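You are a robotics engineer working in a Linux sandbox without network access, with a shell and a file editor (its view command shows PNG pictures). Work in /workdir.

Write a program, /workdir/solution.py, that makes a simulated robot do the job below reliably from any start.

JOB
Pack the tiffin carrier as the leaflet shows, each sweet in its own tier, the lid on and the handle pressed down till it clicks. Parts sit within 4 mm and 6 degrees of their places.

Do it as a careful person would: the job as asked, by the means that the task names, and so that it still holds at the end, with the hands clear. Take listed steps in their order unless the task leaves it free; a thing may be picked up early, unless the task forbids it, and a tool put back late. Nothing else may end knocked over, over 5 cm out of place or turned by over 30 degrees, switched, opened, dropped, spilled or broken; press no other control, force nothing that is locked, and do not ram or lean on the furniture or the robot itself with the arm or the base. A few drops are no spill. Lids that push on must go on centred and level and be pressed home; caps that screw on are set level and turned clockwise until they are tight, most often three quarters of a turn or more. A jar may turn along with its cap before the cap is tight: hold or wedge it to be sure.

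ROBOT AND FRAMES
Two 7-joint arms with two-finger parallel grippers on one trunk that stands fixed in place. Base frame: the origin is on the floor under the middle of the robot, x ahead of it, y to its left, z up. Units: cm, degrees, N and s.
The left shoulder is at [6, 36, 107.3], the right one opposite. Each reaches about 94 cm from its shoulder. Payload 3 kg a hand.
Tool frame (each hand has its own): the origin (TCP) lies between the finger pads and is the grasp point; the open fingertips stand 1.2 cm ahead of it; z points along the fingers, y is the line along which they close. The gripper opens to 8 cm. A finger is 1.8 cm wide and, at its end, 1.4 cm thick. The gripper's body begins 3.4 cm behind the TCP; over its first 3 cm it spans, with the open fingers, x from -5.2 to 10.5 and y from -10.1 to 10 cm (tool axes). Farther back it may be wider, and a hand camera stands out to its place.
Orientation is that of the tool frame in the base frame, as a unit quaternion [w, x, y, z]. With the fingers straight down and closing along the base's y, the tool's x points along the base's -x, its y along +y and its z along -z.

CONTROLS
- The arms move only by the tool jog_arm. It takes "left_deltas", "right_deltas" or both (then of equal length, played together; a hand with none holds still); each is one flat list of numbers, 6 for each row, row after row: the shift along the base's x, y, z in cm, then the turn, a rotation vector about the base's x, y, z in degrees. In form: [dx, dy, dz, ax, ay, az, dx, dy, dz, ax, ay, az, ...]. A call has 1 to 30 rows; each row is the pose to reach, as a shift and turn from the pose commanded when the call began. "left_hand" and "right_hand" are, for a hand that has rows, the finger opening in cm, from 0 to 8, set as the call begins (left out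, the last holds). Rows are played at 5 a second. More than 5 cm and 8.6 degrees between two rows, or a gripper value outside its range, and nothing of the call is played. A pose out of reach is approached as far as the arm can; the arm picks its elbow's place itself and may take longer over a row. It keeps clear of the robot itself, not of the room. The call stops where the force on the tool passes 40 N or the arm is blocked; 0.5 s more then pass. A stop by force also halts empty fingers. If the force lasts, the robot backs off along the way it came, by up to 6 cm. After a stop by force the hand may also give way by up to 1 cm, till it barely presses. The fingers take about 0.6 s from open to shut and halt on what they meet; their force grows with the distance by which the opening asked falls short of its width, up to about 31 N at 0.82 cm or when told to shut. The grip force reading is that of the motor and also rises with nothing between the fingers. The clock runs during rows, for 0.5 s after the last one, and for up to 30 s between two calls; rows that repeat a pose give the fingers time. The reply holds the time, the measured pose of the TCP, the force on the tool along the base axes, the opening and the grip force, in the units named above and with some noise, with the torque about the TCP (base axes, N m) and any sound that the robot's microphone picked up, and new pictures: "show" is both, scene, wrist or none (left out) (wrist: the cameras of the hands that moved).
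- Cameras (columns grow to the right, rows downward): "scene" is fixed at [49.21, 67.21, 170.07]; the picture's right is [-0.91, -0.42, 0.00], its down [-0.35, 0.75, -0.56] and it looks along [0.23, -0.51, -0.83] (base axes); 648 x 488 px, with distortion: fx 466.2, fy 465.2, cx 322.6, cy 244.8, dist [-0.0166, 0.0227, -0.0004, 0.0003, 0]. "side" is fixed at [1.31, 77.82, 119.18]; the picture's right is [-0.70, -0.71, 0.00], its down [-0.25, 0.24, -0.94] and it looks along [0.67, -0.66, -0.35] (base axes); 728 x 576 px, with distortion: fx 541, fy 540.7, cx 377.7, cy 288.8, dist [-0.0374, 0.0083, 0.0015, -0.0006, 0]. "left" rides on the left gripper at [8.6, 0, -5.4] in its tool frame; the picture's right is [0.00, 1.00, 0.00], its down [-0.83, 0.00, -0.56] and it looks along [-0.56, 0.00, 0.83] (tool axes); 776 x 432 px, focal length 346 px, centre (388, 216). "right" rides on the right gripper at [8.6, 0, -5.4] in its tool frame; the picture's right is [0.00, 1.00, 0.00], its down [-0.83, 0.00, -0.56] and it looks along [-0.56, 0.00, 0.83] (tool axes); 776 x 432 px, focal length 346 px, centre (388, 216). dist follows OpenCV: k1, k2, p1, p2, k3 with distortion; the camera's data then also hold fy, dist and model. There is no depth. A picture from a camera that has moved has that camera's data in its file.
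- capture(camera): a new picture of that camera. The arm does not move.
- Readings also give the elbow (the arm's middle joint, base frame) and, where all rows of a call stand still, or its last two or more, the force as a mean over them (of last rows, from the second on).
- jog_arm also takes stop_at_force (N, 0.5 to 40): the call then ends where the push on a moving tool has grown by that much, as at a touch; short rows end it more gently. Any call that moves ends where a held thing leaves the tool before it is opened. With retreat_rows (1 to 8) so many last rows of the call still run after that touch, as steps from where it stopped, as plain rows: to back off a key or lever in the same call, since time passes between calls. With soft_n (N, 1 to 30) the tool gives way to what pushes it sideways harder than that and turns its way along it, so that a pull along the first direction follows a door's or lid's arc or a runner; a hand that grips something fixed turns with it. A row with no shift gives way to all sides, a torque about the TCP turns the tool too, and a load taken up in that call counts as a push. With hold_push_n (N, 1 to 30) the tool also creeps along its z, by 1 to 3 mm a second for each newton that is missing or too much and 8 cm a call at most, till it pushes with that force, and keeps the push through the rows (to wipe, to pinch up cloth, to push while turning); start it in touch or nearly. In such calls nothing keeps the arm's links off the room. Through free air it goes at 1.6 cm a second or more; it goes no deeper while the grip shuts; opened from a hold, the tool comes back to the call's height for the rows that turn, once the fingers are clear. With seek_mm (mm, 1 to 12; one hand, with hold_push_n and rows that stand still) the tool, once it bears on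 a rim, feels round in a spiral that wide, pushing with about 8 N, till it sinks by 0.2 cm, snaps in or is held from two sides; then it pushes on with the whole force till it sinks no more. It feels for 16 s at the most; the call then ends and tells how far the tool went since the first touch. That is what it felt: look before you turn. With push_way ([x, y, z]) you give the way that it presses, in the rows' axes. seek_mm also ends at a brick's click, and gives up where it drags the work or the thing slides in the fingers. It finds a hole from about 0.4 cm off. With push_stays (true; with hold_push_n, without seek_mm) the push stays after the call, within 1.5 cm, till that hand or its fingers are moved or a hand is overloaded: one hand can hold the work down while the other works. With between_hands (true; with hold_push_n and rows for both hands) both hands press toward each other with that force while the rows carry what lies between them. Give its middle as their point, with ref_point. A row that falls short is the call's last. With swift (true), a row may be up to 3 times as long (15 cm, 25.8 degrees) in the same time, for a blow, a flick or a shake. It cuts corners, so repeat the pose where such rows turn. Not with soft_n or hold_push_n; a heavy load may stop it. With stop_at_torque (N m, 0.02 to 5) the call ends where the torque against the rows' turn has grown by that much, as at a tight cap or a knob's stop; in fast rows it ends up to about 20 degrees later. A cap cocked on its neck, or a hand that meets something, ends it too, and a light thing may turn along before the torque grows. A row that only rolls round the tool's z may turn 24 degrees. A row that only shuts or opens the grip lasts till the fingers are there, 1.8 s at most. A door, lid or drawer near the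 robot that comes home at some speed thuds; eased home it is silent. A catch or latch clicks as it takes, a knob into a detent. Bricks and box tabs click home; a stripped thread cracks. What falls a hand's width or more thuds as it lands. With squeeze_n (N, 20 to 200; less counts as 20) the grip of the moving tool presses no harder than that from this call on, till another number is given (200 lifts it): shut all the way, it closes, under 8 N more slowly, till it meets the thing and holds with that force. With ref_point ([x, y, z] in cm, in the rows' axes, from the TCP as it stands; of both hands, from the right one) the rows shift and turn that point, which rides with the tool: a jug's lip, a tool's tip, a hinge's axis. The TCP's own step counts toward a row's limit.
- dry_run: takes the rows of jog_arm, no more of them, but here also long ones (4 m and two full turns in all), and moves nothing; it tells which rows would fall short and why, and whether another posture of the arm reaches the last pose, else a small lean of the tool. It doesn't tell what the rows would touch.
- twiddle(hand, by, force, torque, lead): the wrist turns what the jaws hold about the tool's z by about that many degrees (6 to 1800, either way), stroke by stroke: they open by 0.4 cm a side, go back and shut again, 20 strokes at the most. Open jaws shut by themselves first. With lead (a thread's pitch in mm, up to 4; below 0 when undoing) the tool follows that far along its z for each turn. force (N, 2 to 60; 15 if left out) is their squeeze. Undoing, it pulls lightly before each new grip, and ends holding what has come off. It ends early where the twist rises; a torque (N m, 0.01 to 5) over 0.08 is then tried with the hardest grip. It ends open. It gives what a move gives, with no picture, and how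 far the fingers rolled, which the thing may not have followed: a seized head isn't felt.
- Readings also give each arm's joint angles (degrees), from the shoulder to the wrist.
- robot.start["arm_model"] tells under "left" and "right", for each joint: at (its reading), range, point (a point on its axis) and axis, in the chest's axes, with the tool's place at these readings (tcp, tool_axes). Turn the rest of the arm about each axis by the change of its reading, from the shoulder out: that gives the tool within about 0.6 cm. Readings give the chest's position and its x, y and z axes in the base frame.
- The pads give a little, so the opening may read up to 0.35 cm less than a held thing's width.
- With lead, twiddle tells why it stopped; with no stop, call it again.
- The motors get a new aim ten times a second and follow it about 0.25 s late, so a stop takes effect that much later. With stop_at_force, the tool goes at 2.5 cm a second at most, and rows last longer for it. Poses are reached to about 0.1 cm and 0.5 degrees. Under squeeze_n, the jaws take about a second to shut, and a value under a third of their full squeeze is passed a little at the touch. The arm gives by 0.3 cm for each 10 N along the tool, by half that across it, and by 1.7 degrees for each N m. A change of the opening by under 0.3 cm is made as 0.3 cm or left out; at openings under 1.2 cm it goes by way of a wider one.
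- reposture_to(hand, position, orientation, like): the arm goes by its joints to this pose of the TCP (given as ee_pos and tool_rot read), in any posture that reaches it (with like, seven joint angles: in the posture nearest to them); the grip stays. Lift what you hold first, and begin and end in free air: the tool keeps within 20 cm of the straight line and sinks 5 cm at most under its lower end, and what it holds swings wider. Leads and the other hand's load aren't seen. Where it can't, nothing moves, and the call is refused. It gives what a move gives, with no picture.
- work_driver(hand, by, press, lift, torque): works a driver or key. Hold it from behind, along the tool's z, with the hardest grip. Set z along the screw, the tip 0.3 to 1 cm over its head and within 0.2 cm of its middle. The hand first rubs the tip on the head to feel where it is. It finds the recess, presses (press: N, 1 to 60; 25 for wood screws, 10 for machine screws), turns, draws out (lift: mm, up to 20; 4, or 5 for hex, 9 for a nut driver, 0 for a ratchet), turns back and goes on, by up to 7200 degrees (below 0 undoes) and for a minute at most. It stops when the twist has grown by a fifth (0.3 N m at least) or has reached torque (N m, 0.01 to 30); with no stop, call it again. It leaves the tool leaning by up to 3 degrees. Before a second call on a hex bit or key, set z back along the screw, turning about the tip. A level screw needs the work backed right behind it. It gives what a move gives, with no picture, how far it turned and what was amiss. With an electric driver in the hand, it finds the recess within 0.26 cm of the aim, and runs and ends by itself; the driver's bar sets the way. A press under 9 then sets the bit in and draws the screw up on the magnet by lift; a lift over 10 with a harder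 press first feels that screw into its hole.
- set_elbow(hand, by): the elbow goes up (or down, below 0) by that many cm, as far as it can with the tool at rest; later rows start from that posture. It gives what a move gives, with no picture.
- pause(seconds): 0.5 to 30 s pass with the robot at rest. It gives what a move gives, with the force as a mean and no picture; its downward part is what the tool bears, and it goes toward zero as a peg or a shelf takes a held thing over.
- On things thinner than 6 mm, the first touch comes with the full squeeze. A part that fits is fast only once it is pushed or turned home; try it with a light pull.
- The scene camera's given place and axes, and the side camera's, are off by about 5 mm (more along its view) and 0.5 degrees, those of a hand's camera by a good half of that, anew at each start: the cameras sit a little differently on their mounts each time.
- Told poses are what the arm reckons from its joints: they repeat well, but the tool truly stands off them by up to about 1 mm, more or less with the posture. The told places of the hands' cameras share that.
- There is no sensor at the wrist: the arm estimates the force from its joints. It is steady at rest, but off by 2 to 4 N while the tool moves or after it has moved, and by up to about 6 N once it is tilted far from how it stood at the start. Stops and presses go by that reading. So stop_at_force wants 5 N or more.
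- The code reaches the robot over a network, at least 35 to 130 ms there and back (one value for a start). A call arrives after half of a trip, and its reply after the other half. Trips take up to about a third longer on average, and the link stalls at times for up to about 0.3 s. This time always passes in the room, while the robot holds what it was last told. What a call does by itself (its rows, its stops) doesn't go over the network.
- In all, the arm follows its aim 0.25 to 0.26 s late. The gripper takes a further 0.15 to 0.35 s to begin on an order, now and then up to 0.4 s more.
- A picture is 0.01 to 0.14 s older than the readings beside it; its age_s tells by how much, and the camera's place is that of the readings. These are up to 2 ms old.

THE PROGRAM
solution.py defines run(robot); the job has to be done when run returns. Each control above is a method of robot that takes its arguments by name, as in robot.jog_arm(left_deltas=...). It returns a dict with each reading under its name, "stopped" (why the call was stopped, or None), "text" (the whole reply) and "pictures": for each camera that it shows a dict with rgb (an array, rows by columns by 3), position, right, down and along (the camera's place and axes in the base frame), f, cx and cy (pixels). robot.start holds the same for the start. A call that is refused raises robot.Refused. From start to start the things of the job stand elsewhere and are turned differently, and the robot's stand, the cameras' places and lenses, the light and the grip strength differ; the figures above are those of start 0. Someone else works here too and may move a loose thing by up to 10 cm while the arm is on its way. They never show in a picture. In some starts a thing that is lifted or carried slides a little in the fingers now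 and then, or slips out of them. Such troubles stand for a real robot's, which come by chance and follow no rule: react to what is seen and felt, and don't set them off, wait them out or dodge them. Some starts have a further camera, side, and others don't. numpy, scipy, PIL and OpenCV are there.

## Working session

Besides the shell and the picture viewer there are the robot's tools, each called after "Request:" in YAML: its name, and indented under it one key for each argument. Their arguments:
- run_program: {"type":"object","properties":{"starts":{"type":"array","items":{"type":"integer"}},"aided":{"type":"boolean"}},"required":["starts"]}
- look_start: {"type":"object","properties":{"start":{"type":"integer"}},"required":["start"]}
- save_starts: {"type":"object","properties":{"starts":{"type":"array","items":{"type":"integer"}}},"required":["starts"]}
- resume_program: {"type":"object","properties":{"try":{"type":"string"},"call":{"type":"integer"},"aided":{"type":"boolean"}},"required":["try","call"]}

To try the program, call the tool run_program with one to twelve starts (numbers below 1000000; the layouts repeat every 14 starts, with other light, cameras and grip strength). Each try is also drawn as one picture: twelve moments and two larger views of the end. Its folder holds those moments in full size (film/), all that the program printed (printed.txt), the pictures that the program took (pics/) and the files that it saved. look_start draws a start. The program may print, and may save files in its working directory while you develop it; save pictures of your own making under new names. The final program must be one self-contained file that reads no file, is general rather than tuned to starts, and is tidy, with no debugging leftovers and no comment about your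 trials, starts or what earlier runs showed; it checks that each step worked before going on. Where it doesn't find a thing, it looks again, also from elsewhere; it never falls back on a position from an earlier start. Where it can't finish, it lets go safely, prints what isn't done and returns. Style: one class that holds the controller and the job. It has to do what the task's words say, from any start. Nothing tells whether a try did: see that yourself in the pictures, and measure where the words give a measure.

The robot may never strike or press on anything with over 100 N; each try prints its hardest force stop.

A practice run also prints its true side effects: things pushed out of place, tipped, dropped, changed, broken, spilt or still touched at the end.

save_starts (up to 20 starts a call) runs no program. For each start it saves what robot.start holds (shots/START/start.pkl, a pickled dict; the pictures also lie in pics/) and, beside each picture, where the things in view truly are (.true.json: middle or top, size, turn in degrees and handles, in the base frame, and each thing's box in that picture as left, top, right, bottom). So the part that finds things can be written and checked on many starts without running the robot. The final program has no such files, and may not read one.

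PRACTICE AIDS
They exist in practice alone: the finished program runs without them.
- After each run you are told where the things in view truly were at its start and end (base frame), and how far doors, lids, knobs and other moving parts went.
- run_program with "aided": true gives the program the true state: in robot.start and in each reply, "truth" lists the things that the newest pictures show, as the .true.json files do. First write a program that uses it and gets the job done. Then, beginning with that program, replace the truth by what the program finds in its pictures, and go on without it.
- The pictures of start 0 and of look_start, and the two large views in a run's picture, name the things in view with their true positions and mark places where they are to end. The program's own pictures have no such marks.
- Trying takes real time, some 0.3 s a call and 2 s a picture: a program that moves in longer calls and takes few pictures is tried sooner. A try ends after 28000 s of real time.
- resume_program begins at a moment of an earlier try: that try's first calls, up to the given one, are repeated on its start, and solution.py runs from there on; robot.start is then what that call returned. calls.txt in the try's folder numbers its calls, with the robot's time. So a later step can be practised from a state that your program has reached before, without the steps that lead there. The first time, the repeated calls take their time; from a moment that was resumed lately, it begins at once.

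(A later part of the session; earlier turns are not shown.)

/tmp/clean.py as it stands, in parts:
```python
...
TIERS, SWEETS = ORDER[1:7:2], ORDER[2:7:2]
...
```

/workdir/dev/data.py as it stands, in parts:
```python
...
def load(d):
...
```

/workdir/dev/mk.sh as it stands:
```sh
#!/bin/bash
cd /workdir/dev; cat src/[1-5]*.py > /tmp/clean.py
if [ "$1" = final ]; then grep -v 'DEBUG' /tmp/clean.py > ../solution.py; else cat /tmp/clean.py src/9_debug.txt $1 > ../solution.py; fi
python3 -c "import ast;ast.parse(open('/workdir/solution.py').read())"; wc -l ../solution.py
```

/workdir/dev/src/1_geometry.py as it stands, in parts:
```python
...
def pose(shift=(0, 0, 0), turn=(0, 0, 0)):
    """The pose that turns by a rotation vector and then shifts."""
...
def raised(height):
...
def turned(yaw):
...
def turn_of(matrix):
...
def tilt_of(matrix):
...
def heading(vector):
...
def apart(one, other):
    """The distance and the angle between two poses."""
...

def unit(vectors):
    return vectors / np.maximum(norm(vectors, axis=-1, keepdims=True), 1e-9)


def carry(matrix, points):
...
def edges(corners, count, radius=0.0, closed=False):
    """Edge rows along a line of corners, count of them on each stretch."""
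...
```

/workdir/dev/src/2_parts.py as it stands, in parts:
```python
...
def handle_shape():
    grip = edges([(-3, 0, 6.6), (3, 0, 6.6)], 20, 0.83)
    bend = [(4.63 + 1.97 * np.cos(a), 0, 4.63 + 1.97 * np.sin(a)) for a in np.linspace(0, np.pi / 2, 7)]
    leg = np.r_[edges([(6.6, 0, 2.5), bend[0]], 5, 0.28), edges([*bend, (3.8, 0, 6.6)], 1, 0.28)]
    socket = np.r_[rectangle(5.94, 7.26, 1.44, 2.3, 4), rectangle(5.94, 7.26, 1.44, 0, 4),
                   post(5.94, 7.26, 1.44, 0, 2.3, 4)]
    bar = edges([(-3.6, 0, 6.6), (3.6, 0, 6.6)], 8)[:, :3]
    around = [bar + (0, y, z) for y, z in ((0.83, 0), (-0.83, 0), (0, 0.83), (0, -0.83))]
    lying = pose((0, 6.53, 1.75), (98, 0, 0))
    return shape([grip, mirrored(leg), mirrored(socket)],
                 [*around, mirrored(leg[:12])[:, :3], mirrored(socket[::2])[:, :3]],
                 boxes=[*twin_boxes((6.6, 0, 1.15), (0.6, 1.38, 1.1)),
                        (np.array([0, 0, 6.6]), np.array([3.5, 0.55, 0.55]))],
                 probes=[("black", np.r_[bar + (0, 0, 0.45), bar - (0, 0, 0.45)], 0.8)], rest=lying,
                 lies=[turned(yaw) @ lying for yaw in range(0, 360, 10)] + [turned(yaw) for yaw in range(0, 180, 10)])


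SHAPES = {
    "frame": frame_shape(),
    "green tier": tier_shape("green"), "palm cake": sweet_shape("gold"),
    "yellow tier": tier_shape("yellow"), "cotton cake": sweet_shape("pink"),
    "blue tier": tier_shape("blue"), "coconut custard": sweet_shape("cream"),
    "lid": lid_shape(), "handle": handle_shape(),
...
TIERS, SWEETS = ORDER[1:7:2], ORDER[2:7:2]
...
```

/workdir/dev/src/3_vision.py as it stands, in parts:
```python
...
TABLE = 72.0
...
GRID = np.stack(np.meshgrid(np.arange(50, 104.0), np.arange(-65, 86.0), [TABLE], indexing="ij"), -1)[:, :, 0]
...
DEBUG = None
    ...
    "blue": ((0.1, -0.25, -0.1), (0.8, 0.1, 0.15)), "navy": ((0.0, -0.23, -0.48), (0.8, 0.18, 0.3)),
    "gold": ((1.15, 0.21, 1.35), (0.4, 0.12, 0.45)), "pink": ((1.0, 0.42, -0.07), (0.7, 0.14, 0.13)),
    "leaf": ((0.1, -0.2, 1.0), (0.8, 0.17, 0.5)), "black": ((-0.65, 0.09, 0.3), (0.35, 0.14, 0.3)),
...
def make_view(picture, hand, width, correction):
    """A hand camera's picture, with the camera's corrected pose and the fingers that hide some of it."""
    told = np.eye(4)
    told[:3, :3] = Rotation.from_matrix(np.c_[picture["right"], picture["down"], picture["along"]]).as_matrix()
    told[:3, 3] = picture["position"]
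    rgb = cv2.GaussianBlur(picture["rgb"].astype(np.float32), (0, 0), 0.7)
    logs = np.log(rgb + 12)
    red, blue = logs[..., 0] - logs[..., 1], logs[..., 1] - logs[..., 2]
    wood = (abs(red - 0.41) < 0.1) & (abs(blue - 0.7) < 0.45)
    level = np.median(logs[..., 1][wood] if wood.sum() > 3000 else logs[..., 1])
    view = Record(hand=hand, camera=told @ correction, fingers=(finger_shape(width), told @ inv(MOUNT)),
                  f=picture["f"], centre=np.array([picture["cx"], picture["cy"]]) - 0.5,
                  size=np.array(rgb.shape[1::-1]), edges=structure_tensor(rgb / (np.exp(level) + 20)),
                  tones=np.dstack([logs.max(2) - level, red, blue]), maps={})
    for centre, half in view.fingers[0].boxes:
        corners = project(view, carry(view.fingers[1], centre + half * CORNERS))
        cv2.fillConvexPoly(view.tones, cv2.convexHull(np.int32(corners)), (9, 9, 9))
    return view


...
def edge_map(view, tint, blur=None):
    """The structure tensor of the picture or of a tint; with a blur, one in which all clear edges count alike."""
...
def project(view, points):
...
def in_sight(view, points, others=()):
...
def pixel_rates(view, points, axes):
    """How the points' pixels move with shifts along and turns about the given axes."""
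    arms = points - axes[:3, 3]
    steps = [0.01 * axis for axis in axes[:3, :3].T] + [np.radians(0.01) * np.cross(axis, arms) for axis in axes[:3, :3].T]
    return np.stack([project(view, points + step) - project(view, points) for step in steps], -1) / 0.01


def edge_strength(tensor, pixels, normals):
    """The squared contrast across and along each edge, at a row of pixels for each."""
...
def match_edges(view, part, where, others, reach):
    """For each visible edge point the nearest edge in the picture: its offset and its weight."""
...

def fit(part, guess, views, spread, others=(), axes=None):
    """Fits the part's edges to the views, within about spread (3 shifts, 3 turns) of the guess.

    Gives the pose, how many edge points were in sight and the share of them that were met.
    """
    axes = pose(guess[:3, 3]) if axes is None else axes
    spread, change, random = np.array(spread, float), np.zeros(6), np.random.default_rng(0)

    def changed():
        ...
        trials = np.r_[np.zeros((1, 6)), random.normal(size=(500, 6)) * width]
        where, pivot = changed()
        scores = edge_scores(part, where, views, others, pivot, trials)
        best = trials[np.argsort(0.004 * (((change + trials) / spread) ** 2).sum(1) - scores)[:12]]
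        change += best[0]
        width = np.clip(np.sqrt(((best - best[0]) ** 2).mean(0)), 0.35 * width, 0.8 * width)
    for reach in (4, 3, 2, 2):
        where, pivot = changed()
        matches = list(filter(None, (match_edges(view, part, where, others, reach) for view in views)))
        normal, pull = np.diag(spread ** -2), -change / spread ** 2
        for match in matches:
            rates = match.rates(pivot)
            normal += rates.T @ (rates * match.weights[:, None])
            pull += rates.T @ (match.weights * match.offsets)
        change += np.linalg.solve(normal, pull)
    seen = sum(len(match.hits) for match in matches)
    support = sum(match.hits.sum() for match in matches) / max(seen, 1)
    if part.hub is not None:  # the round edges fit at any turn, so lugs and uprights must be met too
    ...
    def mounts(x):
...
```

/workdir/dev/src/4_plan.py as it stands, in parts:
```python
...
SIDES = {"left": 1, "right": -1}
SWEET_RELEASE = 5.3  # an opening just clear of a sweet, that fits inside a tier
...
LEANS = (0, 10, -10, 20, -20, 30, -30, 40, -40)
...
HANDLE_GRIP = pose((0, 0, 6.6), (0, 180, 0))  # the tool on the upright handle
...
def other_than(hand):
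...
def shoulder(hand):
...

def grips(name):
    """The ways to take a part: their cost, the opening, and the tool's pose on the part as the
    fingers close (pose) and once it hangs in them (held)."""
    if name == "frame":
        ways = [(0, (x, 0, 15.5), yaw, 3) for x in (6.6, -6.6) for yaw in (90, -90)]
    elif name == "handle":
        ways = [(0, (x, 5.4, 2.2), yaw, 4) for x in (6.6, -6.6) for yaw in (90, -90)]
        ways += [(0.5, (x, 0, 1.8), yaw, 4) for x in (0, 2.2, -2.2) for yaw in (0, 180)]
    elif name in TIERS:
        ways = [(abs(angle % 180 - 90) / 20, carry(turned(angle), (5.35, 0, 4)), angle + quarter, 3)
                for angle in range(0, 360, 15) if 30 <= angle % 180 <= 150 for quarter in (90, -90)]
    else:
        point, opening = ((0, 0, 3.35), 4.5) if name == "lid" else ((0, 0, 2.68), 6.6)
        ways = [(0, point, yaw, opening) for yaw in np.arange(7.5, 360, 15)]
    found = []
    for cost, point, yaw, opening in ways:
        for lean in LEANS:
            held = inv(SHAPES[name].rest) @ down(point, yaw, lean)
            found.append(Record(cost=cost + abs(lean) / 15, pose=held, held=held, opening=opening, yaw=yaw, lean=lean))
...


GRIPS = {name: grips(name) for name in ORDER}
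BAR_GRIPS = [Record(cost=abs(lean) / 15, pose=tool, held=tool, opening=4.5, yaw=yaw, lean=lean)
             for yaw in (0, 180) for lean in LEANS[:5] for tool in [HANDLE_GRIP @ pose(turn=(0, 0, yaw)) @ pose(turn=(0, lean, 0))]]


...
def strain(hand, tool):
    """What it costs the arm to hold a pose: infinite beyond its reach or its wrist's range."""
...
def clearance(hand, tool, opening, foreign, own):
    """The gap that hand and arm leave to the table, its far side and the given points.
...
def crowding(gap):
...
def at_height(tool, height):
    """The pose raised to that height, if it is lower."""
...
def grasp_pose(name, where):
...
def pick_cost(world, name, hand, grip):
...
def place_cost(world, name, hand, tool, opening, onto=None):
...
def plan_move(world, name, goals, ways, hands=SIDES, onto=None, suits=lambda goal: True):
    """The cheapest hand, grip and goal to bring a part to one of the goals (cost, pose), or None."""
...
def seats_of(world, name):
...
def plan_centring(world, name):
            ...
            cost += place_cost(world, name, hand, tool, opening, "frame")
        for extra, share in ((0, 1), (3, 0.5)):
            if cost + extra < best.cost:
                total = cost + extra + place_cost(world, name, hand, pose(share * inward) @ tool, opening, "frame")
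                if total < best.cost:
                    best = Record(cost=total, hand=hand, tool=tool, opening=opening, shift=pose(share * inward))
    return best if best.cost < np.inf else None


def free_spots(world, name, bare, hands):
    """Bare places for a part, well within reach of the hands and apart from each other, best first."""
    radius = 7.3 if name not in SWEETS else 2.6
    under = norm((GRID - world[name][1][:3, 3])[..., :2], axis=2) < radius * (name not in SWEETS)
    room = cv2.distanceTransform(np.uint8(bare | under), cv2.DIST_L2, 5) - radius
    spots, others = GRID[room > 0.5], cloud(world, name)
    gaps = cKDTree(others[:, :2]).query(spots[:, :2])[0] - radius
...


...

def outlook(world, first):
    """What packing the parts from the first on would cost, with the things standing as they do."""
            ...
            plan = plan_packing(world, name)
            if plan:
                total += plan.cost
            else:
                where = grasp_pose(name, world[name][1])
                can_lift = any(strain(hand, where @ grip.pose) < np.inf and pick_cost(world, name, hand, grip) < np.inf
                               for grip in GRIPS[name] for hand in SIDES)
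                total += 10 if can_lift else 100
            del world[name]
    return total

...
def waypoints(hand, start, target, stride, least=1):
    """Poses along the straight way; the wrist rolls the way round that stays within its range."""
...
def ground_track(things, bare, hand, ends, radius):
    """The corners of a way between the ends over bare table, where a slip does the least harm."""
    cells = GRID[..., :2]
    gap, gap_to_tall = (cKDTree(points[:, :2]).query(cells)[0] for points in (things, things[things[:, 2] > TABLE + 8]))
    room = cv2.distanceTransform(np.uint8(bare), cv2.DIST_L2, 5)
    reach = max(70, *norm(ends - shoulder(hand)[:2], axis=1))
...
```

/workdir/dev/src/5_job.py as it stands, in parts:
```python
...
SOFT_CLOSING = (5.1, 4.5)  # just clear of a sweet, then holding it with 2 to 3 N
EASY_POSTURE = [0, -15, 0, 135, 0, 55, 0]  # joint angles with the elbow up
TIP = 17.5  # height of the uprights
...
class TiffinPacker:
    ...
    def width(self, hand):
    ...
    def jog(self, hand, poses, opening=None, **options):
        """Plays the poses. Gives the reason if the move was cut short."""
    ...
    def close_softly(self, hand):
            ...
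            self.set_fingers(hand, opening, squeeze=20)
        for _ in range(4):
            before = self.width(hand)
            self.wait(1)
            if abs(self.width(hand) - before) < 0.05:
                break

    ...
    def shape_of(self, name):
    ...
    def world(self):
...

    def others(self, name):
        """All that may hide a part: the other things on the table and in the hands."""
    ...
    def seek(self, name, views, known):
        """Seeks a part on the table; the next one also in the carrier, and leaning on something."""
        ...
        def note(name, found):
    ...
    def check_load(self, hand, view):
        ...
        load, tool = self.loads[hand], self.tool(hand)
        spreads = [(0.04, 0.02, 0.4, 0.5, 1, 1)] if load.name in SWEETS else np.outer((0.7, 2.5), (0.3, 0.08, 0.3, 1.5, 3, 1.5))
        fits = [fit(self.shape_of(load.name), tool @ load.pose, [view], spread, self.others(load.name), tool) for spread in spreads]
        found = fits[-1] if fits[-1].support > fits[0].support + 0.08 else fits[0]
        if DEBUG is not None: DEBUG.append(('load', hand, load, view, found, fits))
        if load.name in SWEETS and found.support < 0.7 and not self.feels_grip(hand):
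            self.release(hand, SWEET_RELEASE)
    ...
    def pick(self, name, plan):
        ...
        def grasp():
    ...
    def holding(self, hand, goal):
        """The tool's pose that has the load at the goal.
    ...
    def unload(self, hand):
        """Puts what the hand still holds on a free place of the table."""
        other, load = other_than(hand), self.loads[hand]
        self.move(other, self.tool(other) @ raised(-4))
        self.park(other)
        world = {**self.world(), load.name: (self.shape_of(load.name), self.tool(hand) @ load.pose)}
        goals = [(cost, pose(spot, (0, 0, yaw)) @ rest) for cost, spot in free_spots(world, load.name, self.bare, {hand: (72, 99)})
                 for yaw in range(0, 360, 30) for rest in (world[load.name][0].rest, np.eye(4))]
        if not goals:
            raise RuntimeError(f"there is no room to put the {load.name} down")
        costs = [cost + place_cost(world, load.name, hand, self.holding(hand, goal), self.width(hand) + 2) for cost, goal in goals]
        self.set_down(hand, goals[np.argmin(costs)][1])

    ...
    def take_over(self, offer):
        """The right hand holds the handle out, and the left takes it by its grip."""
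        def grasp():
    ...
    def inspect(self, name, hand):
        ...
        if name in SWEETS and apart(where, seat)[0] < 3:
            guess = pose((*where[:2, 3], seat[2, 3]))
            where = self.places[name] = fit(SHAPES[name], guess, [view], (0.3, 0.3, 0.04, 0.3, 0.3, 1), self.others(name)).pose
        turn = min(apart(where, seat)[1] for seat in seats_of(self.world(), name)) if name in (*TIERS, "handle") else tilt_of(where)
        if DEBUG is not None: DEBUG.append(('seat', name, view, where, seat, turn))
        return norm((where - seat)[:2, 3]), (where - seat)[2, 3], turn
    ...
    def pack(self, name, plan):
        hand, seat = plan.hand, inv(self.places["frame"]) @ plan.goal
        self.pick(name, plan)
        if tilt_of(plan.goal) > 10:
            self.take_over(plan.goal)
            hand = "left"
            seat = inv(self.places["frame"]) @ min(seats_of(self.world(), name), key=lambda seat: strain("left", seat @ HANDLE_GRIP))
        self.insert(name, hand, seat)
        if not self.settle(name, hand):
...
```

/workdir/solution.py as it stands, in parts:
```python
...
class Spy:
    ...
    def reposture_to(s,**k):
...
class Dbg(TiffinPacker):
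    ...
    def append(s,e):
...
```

```bash
cd /workdir/dev; cp -r src src_025; python3 - <<'EOF'
import re
def sub(f,a,b):
    s=open(f).read(); assert s.count(a)==1,(f,a,s.count(a)); open(f,'w').write(s.replace(a,b))
sub('src/3_vision.py','"gold": ((1.15, 0.21, 1.35), (0.4, 0.12, 0.45))','"gold": ((1.0, 0.23, 1.5), (0.55, 0.12, 0.55))')
sub('src/5_job.py','''        spreads = [(0.04, 0.02, 0.4, 0.5, 1, 1)] if load.name in SWEETS else np.outer((0.7, 2.5), (0.3, 0.08, 0.3, 1.5, 3, 1.5))
        fits = [fit(self.shape_of(load.name), tool @ load.pose, [view], spread, self.others(load.name), tool) for spread in spreads]
        found = fits[-1] if fits[-1].support > fits[0].support + 0.08 else fits[0]
        if DEBUG is not None: DEBUG.append(('load', hand, load, view, found, fits))
''','''        measure = partial(fit, self.shape_of(load.name), tool @ load.pose, [view],
                          others=self.others(load.name), axes=tool)
        found = measure(SWEET_PLAY if load.name in SWEETS else 0.7 * PLAY)
        if DEBUG is not None: fits = [found]
        if load.name not in SWEETS and found.support < 0.7:
            slid = measure(2.5 * PLAY)
            found = slid if slid.support > found.support + 0.08 else found
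        if DEBUG is not None: DEBUG.append(('load', hand, load, view, found, fits + [found]))
''')
sub('src/5_job.py','''EASY_POSTURE =''','''PLAY = np.array([0.3, 0.08, 0.3, 1.5, 3, 1.5])  # how far a part shifts and turns in the fingers (tool axes)
SWEET_PLAY = (0.04, 0.02, 0.4, 0.5, 1, 1)
EASY_POSTURE =''')
EOF
./mk.sh final; awk 'length>118{print FILENAME":"FNR": "length}' src/[1-5]*.py | wc -l;  awk 'length>118{print FILENAME":"FNR":"$0}' src/[1-5]*.py | grep -v DEBUG; which pyflakes pycodestyle flake8 ruff black pylint
```

```text
1358 ../solution.py
24
src/3_vision.py:133:    steps = [0.01 * axis for axis in axes[:3, :3].T] + [np.radians(0.01) * np.cross(axis, arms) for axis in axes[:3, :3].T]
src/3_vision.py:167:    across, along = edge_strength(edge_map(view, part.tint), pixels[:, None] + steps[:, None] * normals[:, None], normals)
src/3_vision.py:215:        hits = [hit for match in (match_edges(view, lugs, where, others, 2) for view in views) if match for hit in match.hits]
src/3_vision.py:308:            placed = pose((where[0, 3] + dx, where[1, 3] + dy, TABLE + part.rest[2, 3]), (0, 0, heading(where[:, 0]) + yaw))
src/4_plan.py:55:            found.append(Record(cost=cost + abs(lean) / 15, pose=held, held=held, opening=opening, yaw=yaw, lean=lean))
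src/4_plan.py:59:                found.append(Record(cost=cost + abs(lean) / 15 + slant / 8, pose=tipped, held=held, opening=3.6, yaw=yaw, lean=lean))
src/4_plan.py:65:             for yaw in (0, 180) for lean in LEANS[:5] for tool in [HANDLE_GRIP @ pose(turn=(0, 0, yaw)) @ pose(turn=(0, lean, 0))]]
src/4_plan.py:222:    for yaw, lean, aside, (narrow, opening) in product(range(0, 360, 8), LEANS[:5], (0, 0.7, -0.7), enumerate((5.8, SWEET_RELEASE))):
src/4_plan.py:269:        spots = [spot for last in finishers for spot in free_spots(world, name, bare, {hand: (78, 99), last: (72, 99)})[:3]]
src/4_plan.py:288:                can_lift = any(strain(hand, where @ grip.pose) < np.inf and pick_cost(world, name, hand, grip) < np.inf
src/4_plan.py:302:        plan = plan_move(world, "frame", [(abs(yaw % 180 - 90) / 60, pose(spot, (0, 0, yaw))) for yaw in range(0, 360, 30)],
src/4_plan.py:327:    gap, gap_to_tall = (cKDTree(points[:, :2]).query(cells)[0] for points in (things, things[things[:, 2] > TABLE + 8]))
src/4_plan.py:359:        lift = next((lift + 2 for lift in range(22, -1, -2) if clearance(hand, raised(lift) @ low, 4, things, things[:0]) < 1.5), 0)
src/4_plan.py:363:    tools = [start, *(at_height(tool, (heights - 4 * abs(steps - index)).max()) for index, tool in enumerate(tools)), target]
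src/5_job.py:88:            poses = route(start, target) if route else waypoints(hand, start, target, 2.8 if hand in self.loads else 4.5)
src/5_job.py:124:                self.readings = self.robot.reposture_to(hand=hand, position=spot, orientation=[0, 0, 1, 0], like=EASY_POSTURE)
src/5_job.py:136:        held = {load.name: (self.shape_of(load.name), self.tool(hand) @ load.pose) for hand, load in self.loads.items()}
src/5_job.py:179:            note(name, self.seek(name, views, [thing for other, thing in self.world().items() if other not in missing]))
src/5_job.py:311:        goals = [(cost, pose(spot, (0, 0, yaw)) @ rest) for cost, spot in free_spots(world, load.name, self.bare, {hand: (72, 99)})
src/5_job.py:315:        costs = [cost + place_cost(world, load.name, hand, self.holding(hand, goal), self.width(hand) + 2) for cost, goal in goals]
src/5_job.py:351:            if "frame" not in seen and height != last or np.any(np.greater(apart(self.places["frame"], site), (2, 15))):
src/5_job.py:371:            where = self.places[name] = fit(SHAPES[name], guess, [view], (0.3, 0.3, 0.04, 0.3, 0.3, 1), self.others(name)).pose
src/5_job.py:372:        turn = min(apart(where, seat)[1] for seat in seats_of(self.world(), name)) if name in (*TIERS, "handle") else tilt_of(where)
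src/5_job.py:424:            seat = inv(self.places["frame"]) @ min(seats_of(self.world(), name), key=lambda seat: strain("left", seat @ HANDLE_GRIP))which: no pyflakes in (/usr/local/sbin:/usr/local/bin:/usr/sbin:/usr/bin:/sbin:/bin)
which: no pycodestyle in (/usr/local/sbin:/usr/local/bin:/usr/sbin:/usr/bin:/sbin:/bin)
which: no flake8 in (/usr/local/sbin:/usr/local/bin:/usr/sbin:/usr/bin:/sbin:/bin)
which: no ruff in (/usr/local/sbin:/usr/local/bin:/usr/sbin:/usr/bin:/sbin:/bin)
which: no black in (/usr/local/sbin:/usr/local/bin:/usr/sbin:/usr/bin:/sbin:/bin)
which: no pylint in (/usr/local/sbin:/usr/local/bin:/usr/sbin:/usr/bin:/sbin:/bin)
```

```bash
cd /workdir/dev; awk 'length>110 && length<=118{print FILENAME":"FNR":"$0}' src/[1-5]*.py | grep -v DEBUG
```

```text
src/2_parts.py:74:                 lies=[turned(yaw) @ lying for yaw in range(0, 360, 10)] + [turned(yaw) for yaw in range(0, 180, 10)])
src/3_vision.py:30:    told[:3, :3] = Rotation.from_matrix(np.c_[picture["right"], picture["down"], picture["along"]]).as_matrix()
src/3_vision.py:50:        view.maps[make, key] = found = view.maps.pop((make, key)) if (make, key) in view.maps else make(view, *key)
src/3_vision.py:70:    """The structure tensor of the picture or of a tint; with a blur, one in which all clear edges count alike."""
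src/3_vision.py:118:    axis, along, radius = carry(where, part.edges[:, :3]), part.edges[:, 3:6] @ where[:3, :3].T, part.edges[:, 6:]
src/3_vision.py:124:    seen = in_sight(view, points + 0.08 * rays, [(part, where), *others]) & (abs((rays * along).sum(1)) < 0.97)
src/3_vision.py:314:    return mounts(least_squares(misfit, np.zeros(12 + 3 * len(standing)), loss="soft_l1", f_scale=1.5, max_nfev=25).x)
src/4_plan.py:154:    return askew + crowding(min(clearance(hand, tool @ raised(back), grip.opening, foreign, own) for back in (0, -5)))
src/4_plan.py:209:    return plan_move(world, name, goals, [way for way in ways if way.yaw == -90 and abs(way.lean) <= 10], ["right"])
src/4_plan.py:234:                total = cost + extra + place_cost(world, name, hand, pose(share * inward) @ tool, opening, "frame")
src/4_plan.py:236:                    best = Record(cost=total, hand=hand, tool=tool, opening=opening, shift=pose(share * inward))
src/4_plan.py:247:    costs = np.where(gaps > 1, 0.4 * np.maximum(8 - gaps, 0), np.inf) + 0.5 * np.maximum(3 - room[room > 0.5], 0)
src/4_plan.py:249:        costs += np.minimum(0.6 * np.maximum(norm((spots - shoulder(hand))[:, :2], axis=1) - comfort, 0), weight)
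src/4_plan.py:349:    track = ground_track(things, bare, hand, np.array([carry(tool, middle)[:2] for tool in (start, target)]), radius)
src/5_job.py:44:            rows = [np.r_[step[:3, 3] - start[:3, 3], turn_of(step @ inv(start))] for step in poses[first:first + 20]]
src/5_job.py:197:        self.bare = (self.bare | (wood.max(0) > 0.3)) & (board.sum(0) <= 0.6 * np.maximum(wood, board).sum(0) + 0.05)
src/5_job.py:262:            if name not in self.observe([self.look(hand)]) or np.any(np.greater(apart(grasp(), planned), (2, 15))):
src/5_job.py:361:        """Looks at a part in the carrier from above; gives how far aside, up and turned it is from its seat."""
```

```bash
cd /workdir/dev; cat > tidy1.py <<'EOF'
def sub(f,a,b):
    f='src/'+f; s=open(f).read(); assert s.count(a)==1,(f,a,s.count(a)); open(f,'w').write(s.replace(a,b))
P,V,L,J='2_parts.py','3_vision.py','4_plan.py','5_job.py'
sub('1_geometry.py','''def unit(vectors):''','''def displaced(one, other):
    """Tells whether two poses differ by more than a measuring error."""
    distance, angle = apart(one, other)
    return distance > 2 or angle > 15


def unit(vectors):''')
sub(P,'''    lying = pose((0, 6.53, 1.75), (98, 0, 0))
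''','''    lying = pose((0, 6.53, 1.75), (98, 0, 0))
    lies = [turned(yaw) @ lying for yaw in range(0, 360, 10)] + [turned(yaw) for yaw in range(0, 180, 10)]
''')
sub(P,''' 0.8)], rest=lying,
                 lies=[turned(yaw) @ lying for yaw in range(0, 360, 10)] + [turned(yaw) for yaw in range(0, 180, 10)])''',''' 0.8)],
                 rest=lying, lies=lies)''')
sub(V,'''    told = np.eye(4)
    told[:3, :3] = Rotation.from_matrix(np.c_[picture["right"], picture["down"], picture["along"]]).as_matrix()
    told[:3, 3] = picture["position"]
''','''    axes = Rotation.from_matrix(np.c_[picture["right"], picture["down"], picture["along"]])
    told = pose(picture["position"], axes.as_rotvec(degrees=True))
''')
sub(V,'''        view.maps[make, key] = found = view.maps.pop((make, key)) if (make, key) in view.maps else make(view, *key)
''','''        found = view.maps.pop((make, key)) if (make, key) in view.maps else make(view, *key)
        view.maps[make, key] = found
''')
sub(V,'''    """The structure tensor of the picture or of a tint; with a blur, one in which all clear edges count alike."""''',
'''    """The structure tensor of the picture or of a tint; with a blur, all clear edges count alike."""''')
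sub(V,'''    axis, along, radius = carry(where, part.edges[:, :3]), part.edges[:, 3:6] @ where[:3, :3].T, part.edges[:, 6:]
''','''    axis, radius = carry(where, part.edges[:, :3]), part.edges[:, 6:]
    along = part.edges[:, 3:6] @ where[:3, :3].T
''')
sub(V,'''    seen = in_sight(view, points + 0.08 * rays, [(part, where), *others]) & (abs((rays * along).sum(1)) < 0.97)
''','''    end_on = abs((rays * along).sum(1)) >= 0.97
    seen = in_sight(view, points + 0.08 * rays, [(part, where), *others]) & ~end_on
''')
sub(V,'''    arms = points - axes[:3, 3]
    steps = [0.01 * axis for axis in axes[:3, :3].T] + [np.radians(0.01) * np.cross(axis, arms) for axis in axes[:3, :3].T]
    return np.stack([project(view, points + step) - project(view, points) for step in steps], -1) / 0.01
''','''    shifts = list(axes[:3, :3].T)
    turns = [np.radians(np.cross(axis, points - axes[:3, 3])) for axis in shifts]
    pixels = project(view, points)
    return np.stack([project(view, points + 0.01 * step) - pixels for step in shifts + turns], -1) / 0.01
''')
sub(V,'''    across, along = edge_strength(edge_map(view, part.tint), pixels[:, None] + steps[:, None] * normals[:, None], normals)
''','''    scanned = pixels[:, None] + steps[:, None] * normals[:, None]
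    across, along = edge_strength(edge_map(view, part.tint), scanned, normals)
''')
sub(V,'''        hits = [hit for match in (match_edges(view, lugs, where, others, 2) for view in views) if match for hit in match.hits]
''','''        hits = [hit for match in matches_of(lugs, where, views, others, 2) for hit in match.hits]
''')
sub(V,'''        matches = list(filter(None, (match_edges(view, part, where, others, reach) for view in views)))
''','''        matches = matches_of(part, where, views, others, reach)
''')
sub(V,'''def fit(part, guess''','''def matches_of(part, where, views, others, reach):
    return list(filter(None, (match_edges(view, part, where, others, reach) for view in views)))


def fit(part, guess''')
sub(V,'''            placed = pose((where[0, 3] + dx, where[1, 3] + dy, TABLE + part.rest[2, 3]), (0, 0, heading(where[:, 0]) + yaw))
''','''            spot = where[0, 3] + dx, where[1, 3] + dy, TABLE + part.rest[2, 3]
            placed = pose(spot, (0, 0, heading(where[:, 0]) + yaw))
''')
sub(V,'''    return mounts(least_squares(misfit, np.zeros(12 + 3 * len(standing)), loss="soft_l1", f_scale=1.5, max_nfev=25).x)''',
'''    unknowns = np.zeros(12 + 3 * len(standing))
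    return mounts(least_squares(misfit, unknowns, loss="soft_l1", f_scale=1.5, max_nfev=25).x)''')
sub(L,'''def grips(name):
    """The ways to take a part: their cost, the opening, and the tool's pose on the part as the
    fingers close (pose) and once it hangs in them (held)."""
''','''def make_grip(cost, closing, held, opening, yaw, lean):
    """A way to take a part, with the tool's pose on it as the fingers close and once it hangs in them."""
    return Record(cost=cost + abs(lean) / 15, pose=closing, held=held, opening=opening, yaw=yaw, lean=lean)


def grips(name):
    """The ways to take a part that rests on the table."""
''')
sub(L,'''            found.append(Record(cost=cost + abs(lean) / 15, pose=held, held=held, opening=opening, yaw=yaw, lean=lean))
''','''            found.append(make_grip(cost, held, held, opening, yaw, lean))
''')
sub(L,'''                found.append(Record(cost=cost + abs(lean) / 15 + slant / 8, pose=tipped, held=held, opening=3.6, yaw=yaw, lean=lean))
''','''                found.append(make_grip(cost + slant / 8, tipped, held, 3.6, yaw, lean))
''')
sub(L,'''BAR_GRIPS = [Record(cost=abs(lean) / 15, pose=tool, held=tool, opening=4.5, yaw=yaw, lean=lean)
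             for yaw in (0, 180) for lean in LEANS[:5] for tool in [HANDLE_GRIP @ pose(turn=(0, 0, yaw)) @ pose(turn=(0, lean, 0))]]
''','''BAR_GRIPS = [make_grip(0, tool, tool, 4.5, yaw, lean) for yaw, lean in product((0, 180), LEANS[:5])
             for tool in [HANDLE_GRIP @ turned(yaw) @ pose(turn=(0, lean, 0))]]  # for the upright handle
''')
sub(L,'''    return askew + crowding(min(clearance(hand, tool @ raised(back), grip.opening, foreign, own) for back in (0, -5)))
''','''    gap = min(clearance(hand, tool @ raised(back), grip.opening, foreign, own) for back in (0, -5))
    return askew + crowding(gap)
''')
sub(L,'''    return plan_move(world, name, goals, [way for way in ways if way.yaw == -90 and abs(way.lean) <= 10], ["right"])
''','''    ways = [way for way in ways if way.yaw == -90 and abs(way.lean) <= 10]
    return plan_move(world, name, goals, ways, ["right"])
''')
sub(L,'''    for yaw, lean, aside, (narrow, opening) in product(range(0, 360, 8), LEANS[:5], (0, 0.7, -0.7), enumerate((5.8, SWEET_RELEASE))):
''','''    openings = enumerate((5.8, SWEET_RELEASE))
    for yaw, lean, aside, (narrow, opening) in product(range(0, 360, 8), LEANS[:5], (0, 0.7, -0.7), openings):
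''')
sub(L,'''        for extra, share in ((0, 1), (3, 0.5)):
            if cost + extra < best.cost:
                total = cost + extra + place_cost(world, name, hand, pose(share * inward) @ tool, opening, "frame")
                if total < best.cost:
                    best = Record(cost=total, hand=hand, tool=tool, opening=opening, shift=pose(share * inward))
''','''        for extra, shift in ((0, pose(inward)), (3, pose(inward / 2))):
            if cost + extra < best.cost:
                total = cost + extra + place_cost(world, name, hand, shift @ tool, opening, "frame")
                if total < best.cost:
                    best = Record(cost=total, hand=hand, tool=tool, opening=opening, shift=shift)
''')
sub(L,'''    """Bare places for a part, well within reach of the hands and apart from each other, best first."""
''','''    """Bare places for a part, well within reach of the hands and apart from each other, best first.

    hands: for each the distance that it reaches with ease, and the most that going farther may cost.
    """
''')
sub(L,'''    costs = np.where(gaps > 1, 0.4 * np.maximum(8 - gaps, 0), np.inf) + 0.5 * np.maximum(3 - room[room > 0.5], 0)
    for hand, (comfort, weight) in hands.items():
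        costs += np.minimum(0.6 * np.maximum(norm((spots - shoulder(hand))[:, :2], axis=1) - comfort, 0), weight)
''','''    costs = np.where(gaps > 1, 0.4 * np.maximum(8 - gaps, 0), np.inf)
    costs += 0.5 * np.maximum(3 - room[room > 0.5], 0)
    for hand, (comfort, most) in hands.items():
        costs += np.clip(0.6 * (norm((spots - shoulder(hand))[:, :2], axis=1) - comfort), 0, most)
''')
sub(L,'''        spots = [spot for last in finishers for spot in free_spots(world, name, bare, {hand: (78, 99), last: (72, 99)})[:3]]
''','''        spots = [spot for last in finishers
                 for spot in free_spots(world, name, bare, {hand: (78, 99), last: (72, 99)})[:3]]
''')
sub(L,'''def outlook(world, first):''','''def can_lift(world, name):
    where = grasp_pose(name, world[name][1])
    return any(strain(hand, where @ grip.pose) < np.inf and pick_cost(world, name, hand, grip) < np.inf
               for grip in GRIPS[name] for hand in SIDES)


def outlook(world, first):''')
sub(L,'''            if plan:
                total += plan.cost
            else:
                where = grasp_pose(name, world[name][1])
                can_lift = any(strain(hand, where @ grip.pose) < np.inf and pick_cost(world, name, hand, grip) < np.inf
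                               for grip in GRIPS[name] for hand in SIDES)
                total += 10 if can_lift else 100
''','''            total += plan.cost if plan else 10 if can_lift(world, name) else 100
''')
sub(L,'''        plan = plan_move(world, "frame", [(abs(yaw % 180 - 90) / 60, pose(spot, (0, 0, yaw))) for yaw in range(0, 360, 30)],
                         GRIPS["frame"])
''','''        goals = [(abs(yaw % 180 - 90) / 60, pose(spot, (0, 0, yaw))) for yaw in range(0, 360, 30)]
        plan = plan_move(world, "frame", goals, GRIPS["frame"])
''')
sub(L,'''    cells = GRID[..., :2]
    gap, gap_to_tall = (cKDTree(points[:, :2]).query(cells)[0] for points in (things, things[things[:, 2] > TABLE + 8]))
''','''    cells, tall = GRID[..., :2], things[things[:, 2] > TABLE + 8]
    gap, gap_to_tall = (cKDTree(points[:, :2]).query(cells)[0] for points in (things, tall))
''')
sub(L,'''    track = ground_track(things, bare, hand, np.array([carry(tool, middle)[:2] for tool in (start, target)]), radius)
''','''    ends = np.array([carry(tool, middle)[:2] for tool in (start, target)])
    track = ground_track(things, bare, hand, ends, radius)
''')
sub(L,'''        lift = next((lift + 2 for lift in range(22, -1, -2) if clearance(hand, raised(lift) @ low, 4, things, things[:0]) < 1.5), 0)
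        tools[index] = raised(lift) @ low
''','''        too_low = (lift for lift in range(22, -1, -2)
                   if clearance(hand, raised(lift) @ low, 4, things, things[:0]) < 1.5)
        tools[index] = raised(next(too_low, -2) + 2) @ low
''')
sub(L,'''    tools = [start, *(at_height(tool, (heights - 4 * abs(steps - index)).max()) for index, tool in enumerate(tools)), target]
''','''    ramped = [at_height(tool, (heights - 4 * abs(steps - index)).max()) for index, tool in enumerate(tools)]
    tools = [start, *ramped, target]
''')
sub(J,'''            rows = [np.r_[step[:3, 3] - start[:3, 3], turn_of(step @ inv(start))] for step in poses[first:first + 20]]
''','''            rows = [np.r_[step[:3, 3] - start[:3, 3], turn_of(step @ inv(start))]
                    for step in poses[first:first + 20]]
''')
sub(J,'''        for _ in range(4):
            start = self.tool(hand)
            poses = route(start, target) if route else waypoints(hand, start, target, 2.8 if hand in self.loads else 4.5)
            stopped = self.jog(hand, poses, opening)
''','''        route = route or partial(waypoints, hand, stride=2.8 if hand in self.loads else 4.5)
        for _ in range(4):
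            stopped = self.jog(hand, route(self.tool(hand), target), opening)
''')
sub(J,'''                self.readings = self.robot.reposture_to(hand=hand, position=spot, orientation=[0, 0, 1, 0], like=EASY_POSTURE)
''','''                self.readings = self.robot.reposture_to(hand=hand, position=spot, orientation=[0, 0, 1, 0],
                                                        like=EASY_POSTURE)
''')
sub(J,'''        held = {load.name: (self.shape_of(load.name), self.tool(hand) @ load.pose) for hand, load in self.loads.items()}
        return [thing for other, thing in {**self.world(), **held}.items() if other != name]
''','''        return [thing for other, thing in self.world_with_loads().items() if other != name]
''')
sub(J,'''    def others(self, name):''','''    def world_with_loads(self):
        held = {load.name: (self.shape_of(load.name), self.tool(hand) @ load.pose)
                for hand, load in self.loads.items()}
        return {**self.world(), **held}

    def others(self, name):''')
sub(J,'''            note(name, self.seek(name, views, [thing for other, thing in self.world().items() if other not in missing]))
''','''            known = [thing for other, thing in self.world().items() if other not in missing]
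            note(name, self.seek(name, views, known))
''')
sub(J,'''        self.bare = (self.bare | (wood.max(0) > 0.3)) & (board.sum(0) <= 0.6 * np.maximum(wood, board).sum(0) + 0.05)
''','''        self.bare |= wood.max(0) > 0.3
        self.bare &= board.sum(0) <= 0.6 * np.maximum(wood, board).sum(0) + 0.05
''')
sub(J,'''np.any(np.greater(apart(grasp(), planned), (2, 15))):''','''displaced(grasp(), planned):''')
sub(J,'''np.any(np.greater(apart(self.places["frame"], site), (2, 15))):''','''displaced(self.places["frame"], site):''')
sub(J,'''        other, load = other_than(hand), self.loads[hand]
''','''        other, name = other_than(hand), self.loads[hand].name
''')
sub(J,'''        world = {**self.world(), load.name: (self.shape_of(load.name), self.tool(hand) @ load.pose)}
        goals = [(cost, pose(spot, (0, 0, yaw)) @ rest) for cost, spot in free_spots(world, load.name, self.bare, {hand: (72, 99)})
                 for yaw in range(0, 360, 30) for rest in (world[load.name][0].rest, np.eye(4))]
        if not goals:
            raise RuntimeError(f"there is no room to put the {load.name} down")
        costs = [cost + place_cost(world, load.name, hand, self.holding(hand, goal), self.width(hand) + 2) for cost, goal in goals]
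''','''        world, opening = self.world_with_loads(), self.width(hand) + 2
        goals = [(cost, pose(spot, (0, 0, yaw)) @ rest)
                 for cost, spot in free_spots(world, name, self.bare, {hand: (72, 99)})
                 for yaw in range(0, 360, 30) for rest in (SHAPES[name].rest, np.eye(4))]
        if not goals:
            raise RuntimeError(f"there is no room to put the {name} down")
        costs = [cost + place_cost(world, name, hand, self.holding(hand, goal), opening) for cost, goal in goals]
''')
sub(J,'''        """Looks at a part in the carrier from above; gives how far aside, up and turned it is from its seat."""''',
'''        """Looks down at a part in the carrier; gives how far aside, up and turned it is from its seat."""''')
sub(J,'''            guess = pose((*where[:2, 3], seat[2, 3]))
            where = self.places[name] = fit(SHAPES[name], guess, [view], (0.3, 0.3, 0.04, 0.3, 0.3, 1), self.others(name)).pose
        turn = min(apart(where, seat)[1] for seat in seats_of(self.world(), name)) if name in (*TIERS, "handle") else tilt_of(where)
''','''            guess, spread = pose((*where[:2, 3], seat[2, 3])), (0.3, 0.3, 0.04, 0.3, 0.3, 1)
            where = self.places[name] = fit(SHAPES[name], guess, [view], spread, self.others(name)).pose
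        turn = tilt_of(where)
        if name in (*TIERS, "handle"):
            turn = min(apart(where, way)[1] for way in seats_of(self.world(), name))
''')
sub(J,'''        hand, seat = plan.hand, inv(self.places["frame"]) @ plan.goal
        self.pick(name, plan)
        if tilt_of(plan.goal) > 10:
            self.take_over(plan.goal)
            hand = "left"
            seat = inv(self.places["frame"]) @ min(seats_of(self.world(), name), key=lambda seat: strain("left", seat @ HANDLE_GRIP))
''','''        hand, seat = plan.hand, inv(self.places["frame"]) @ plan.goal
        self.pick(name, plan)
        if tilt_of(plan.goal) > 10:
            self.take_over(plan.goal)
            goal = min(seats_of(self.world(), name), key=lambda way: strain("left", way @ HANDLE_GRIP))
            hand, seat = "left", inv(self.places["frame"]) @ goal
''')
EOF
python3 tidy1.py && ./mk.sh final && awk 'length>110{print FNR":"$0}' ../solution.py; OMP_NUM_THREADS=1 timeout 500 python3 t5.py 0 | tail -20
```

```text
1400 ../solution.py
1234:        costs = [cost + place_cost(world, name, hand, self.holding(hand, goal), opening) for cost, goal in goals]
0 [0/5] Fl(71,3,89)l0 gre l2[17/30] pal r1[15/26] yel l1[19/19] cot l1[16/17] blu r3l-10[16/16] coc r1[14/20] lid l0[14/27] han r4l10[3/14][20/26][ 66. -28.  80.] 2/3s
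2 Fstay gre l1[16/21] pal [0/7]Sr(60,-13)>l1[17/28] yel l0[12/15] cot l1[14/16] blu l4l-20[15/17] coc l1[13/25] lid l0[13/24] han r6l-10[5/16][20/41][ 73. -20.  84.] 7/9s
4 [0/18] Fl(62,16,89)l0 gre l1[12/28] pal r1[18/31] yel l0[17/25] cot l1[15/19] blu r2[17/23] coc r1[15/28] lid l0[14/24] han r3l10[3/21][17/26][ 73. -12.  80.] 1/3s
6 [16/28] Fl(66,64,89)l0 gre l2[16/24] pal l2[12/48] yel l0[15/22] cot l1[16/30] blu l5l10[16/48 SP-0.7] coc l1[16/34] lid l0[14/14] han r4l10[5/30][16/41][ 73. -12.  80.] 8/11s
8 [0/19] Fl(75,24,89)l0 gre l1[16/16] pal l1[20/30] yel l0[13/14] cot l1[16/20] blu l2[14/19] coc [0/18]Sr(58,9)>l1[15/18] lid l0[14/24] han r4l10[3/18][19/26][ 73. -12.  80.] 5/7s
10 [0/11] Fl(64,14,89)l0 gre l1[19/25] pal r1[14/27] yel l0[14/14] cot l1[12/15] blu r2[14/21] coc r1[17/28] lid l0[15/25] han [0/16]Sr(73,-39)>r3l10[4/18][20/25][ 73. -12.  80.] 5/7s
12 Fstay gre l5l10[14/25] pal [2/22]Sr(72,3)>l3[17/22] yel l0[16/19] cot l1[14/20] blu r8l20[14/25] coc [0/11]Sr(70,3)>l1[14/18] lid l0[13/18] han [0/10]Sr(77,-27)>r4l10[5/31][19/33][ 73. -12.  80.] 8/11s
```

```bash
cd /workdir/dev; python3 - <<'EOF'
f='src/5_job.py'; s=open(f).read()
a='''        costs = [cost + place_cost(world, name, hand, self.holding(hand, goal), opening) for cost, goal in goals]
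'''
assert a in s
open(f,'w').write(s.replace(a,'''        costs = [cost + place_cost(world, name, hand, self.holding(hand, goal), opening)
                 for cost, goal in goals]
'''))
EOF
./mk.sh final; grep -n -i 'debug\|pickle\|open(' ../solution.py; cd ..; python3 - <<'EOF'
import ast,builtins,re
src=open('solution.py').read(); t=ast.parse(src)
names=[n.name for n in ast.walk(t) if isinstance(n,ast.FunctionDef)]+[x.id for n in t.body if isinstance(n,ast.Assign) for tt in n.targets for x in ast.walk(tt) if isinstance(x,ast.Name)]
print('unused',[n for n in names if len(re.findall(r'\b%s\b'%n,src))<2])
import solution
EOF
rm -rf __pycache__
```

```text
1401 ../solution.py
unused ['__init__']
```

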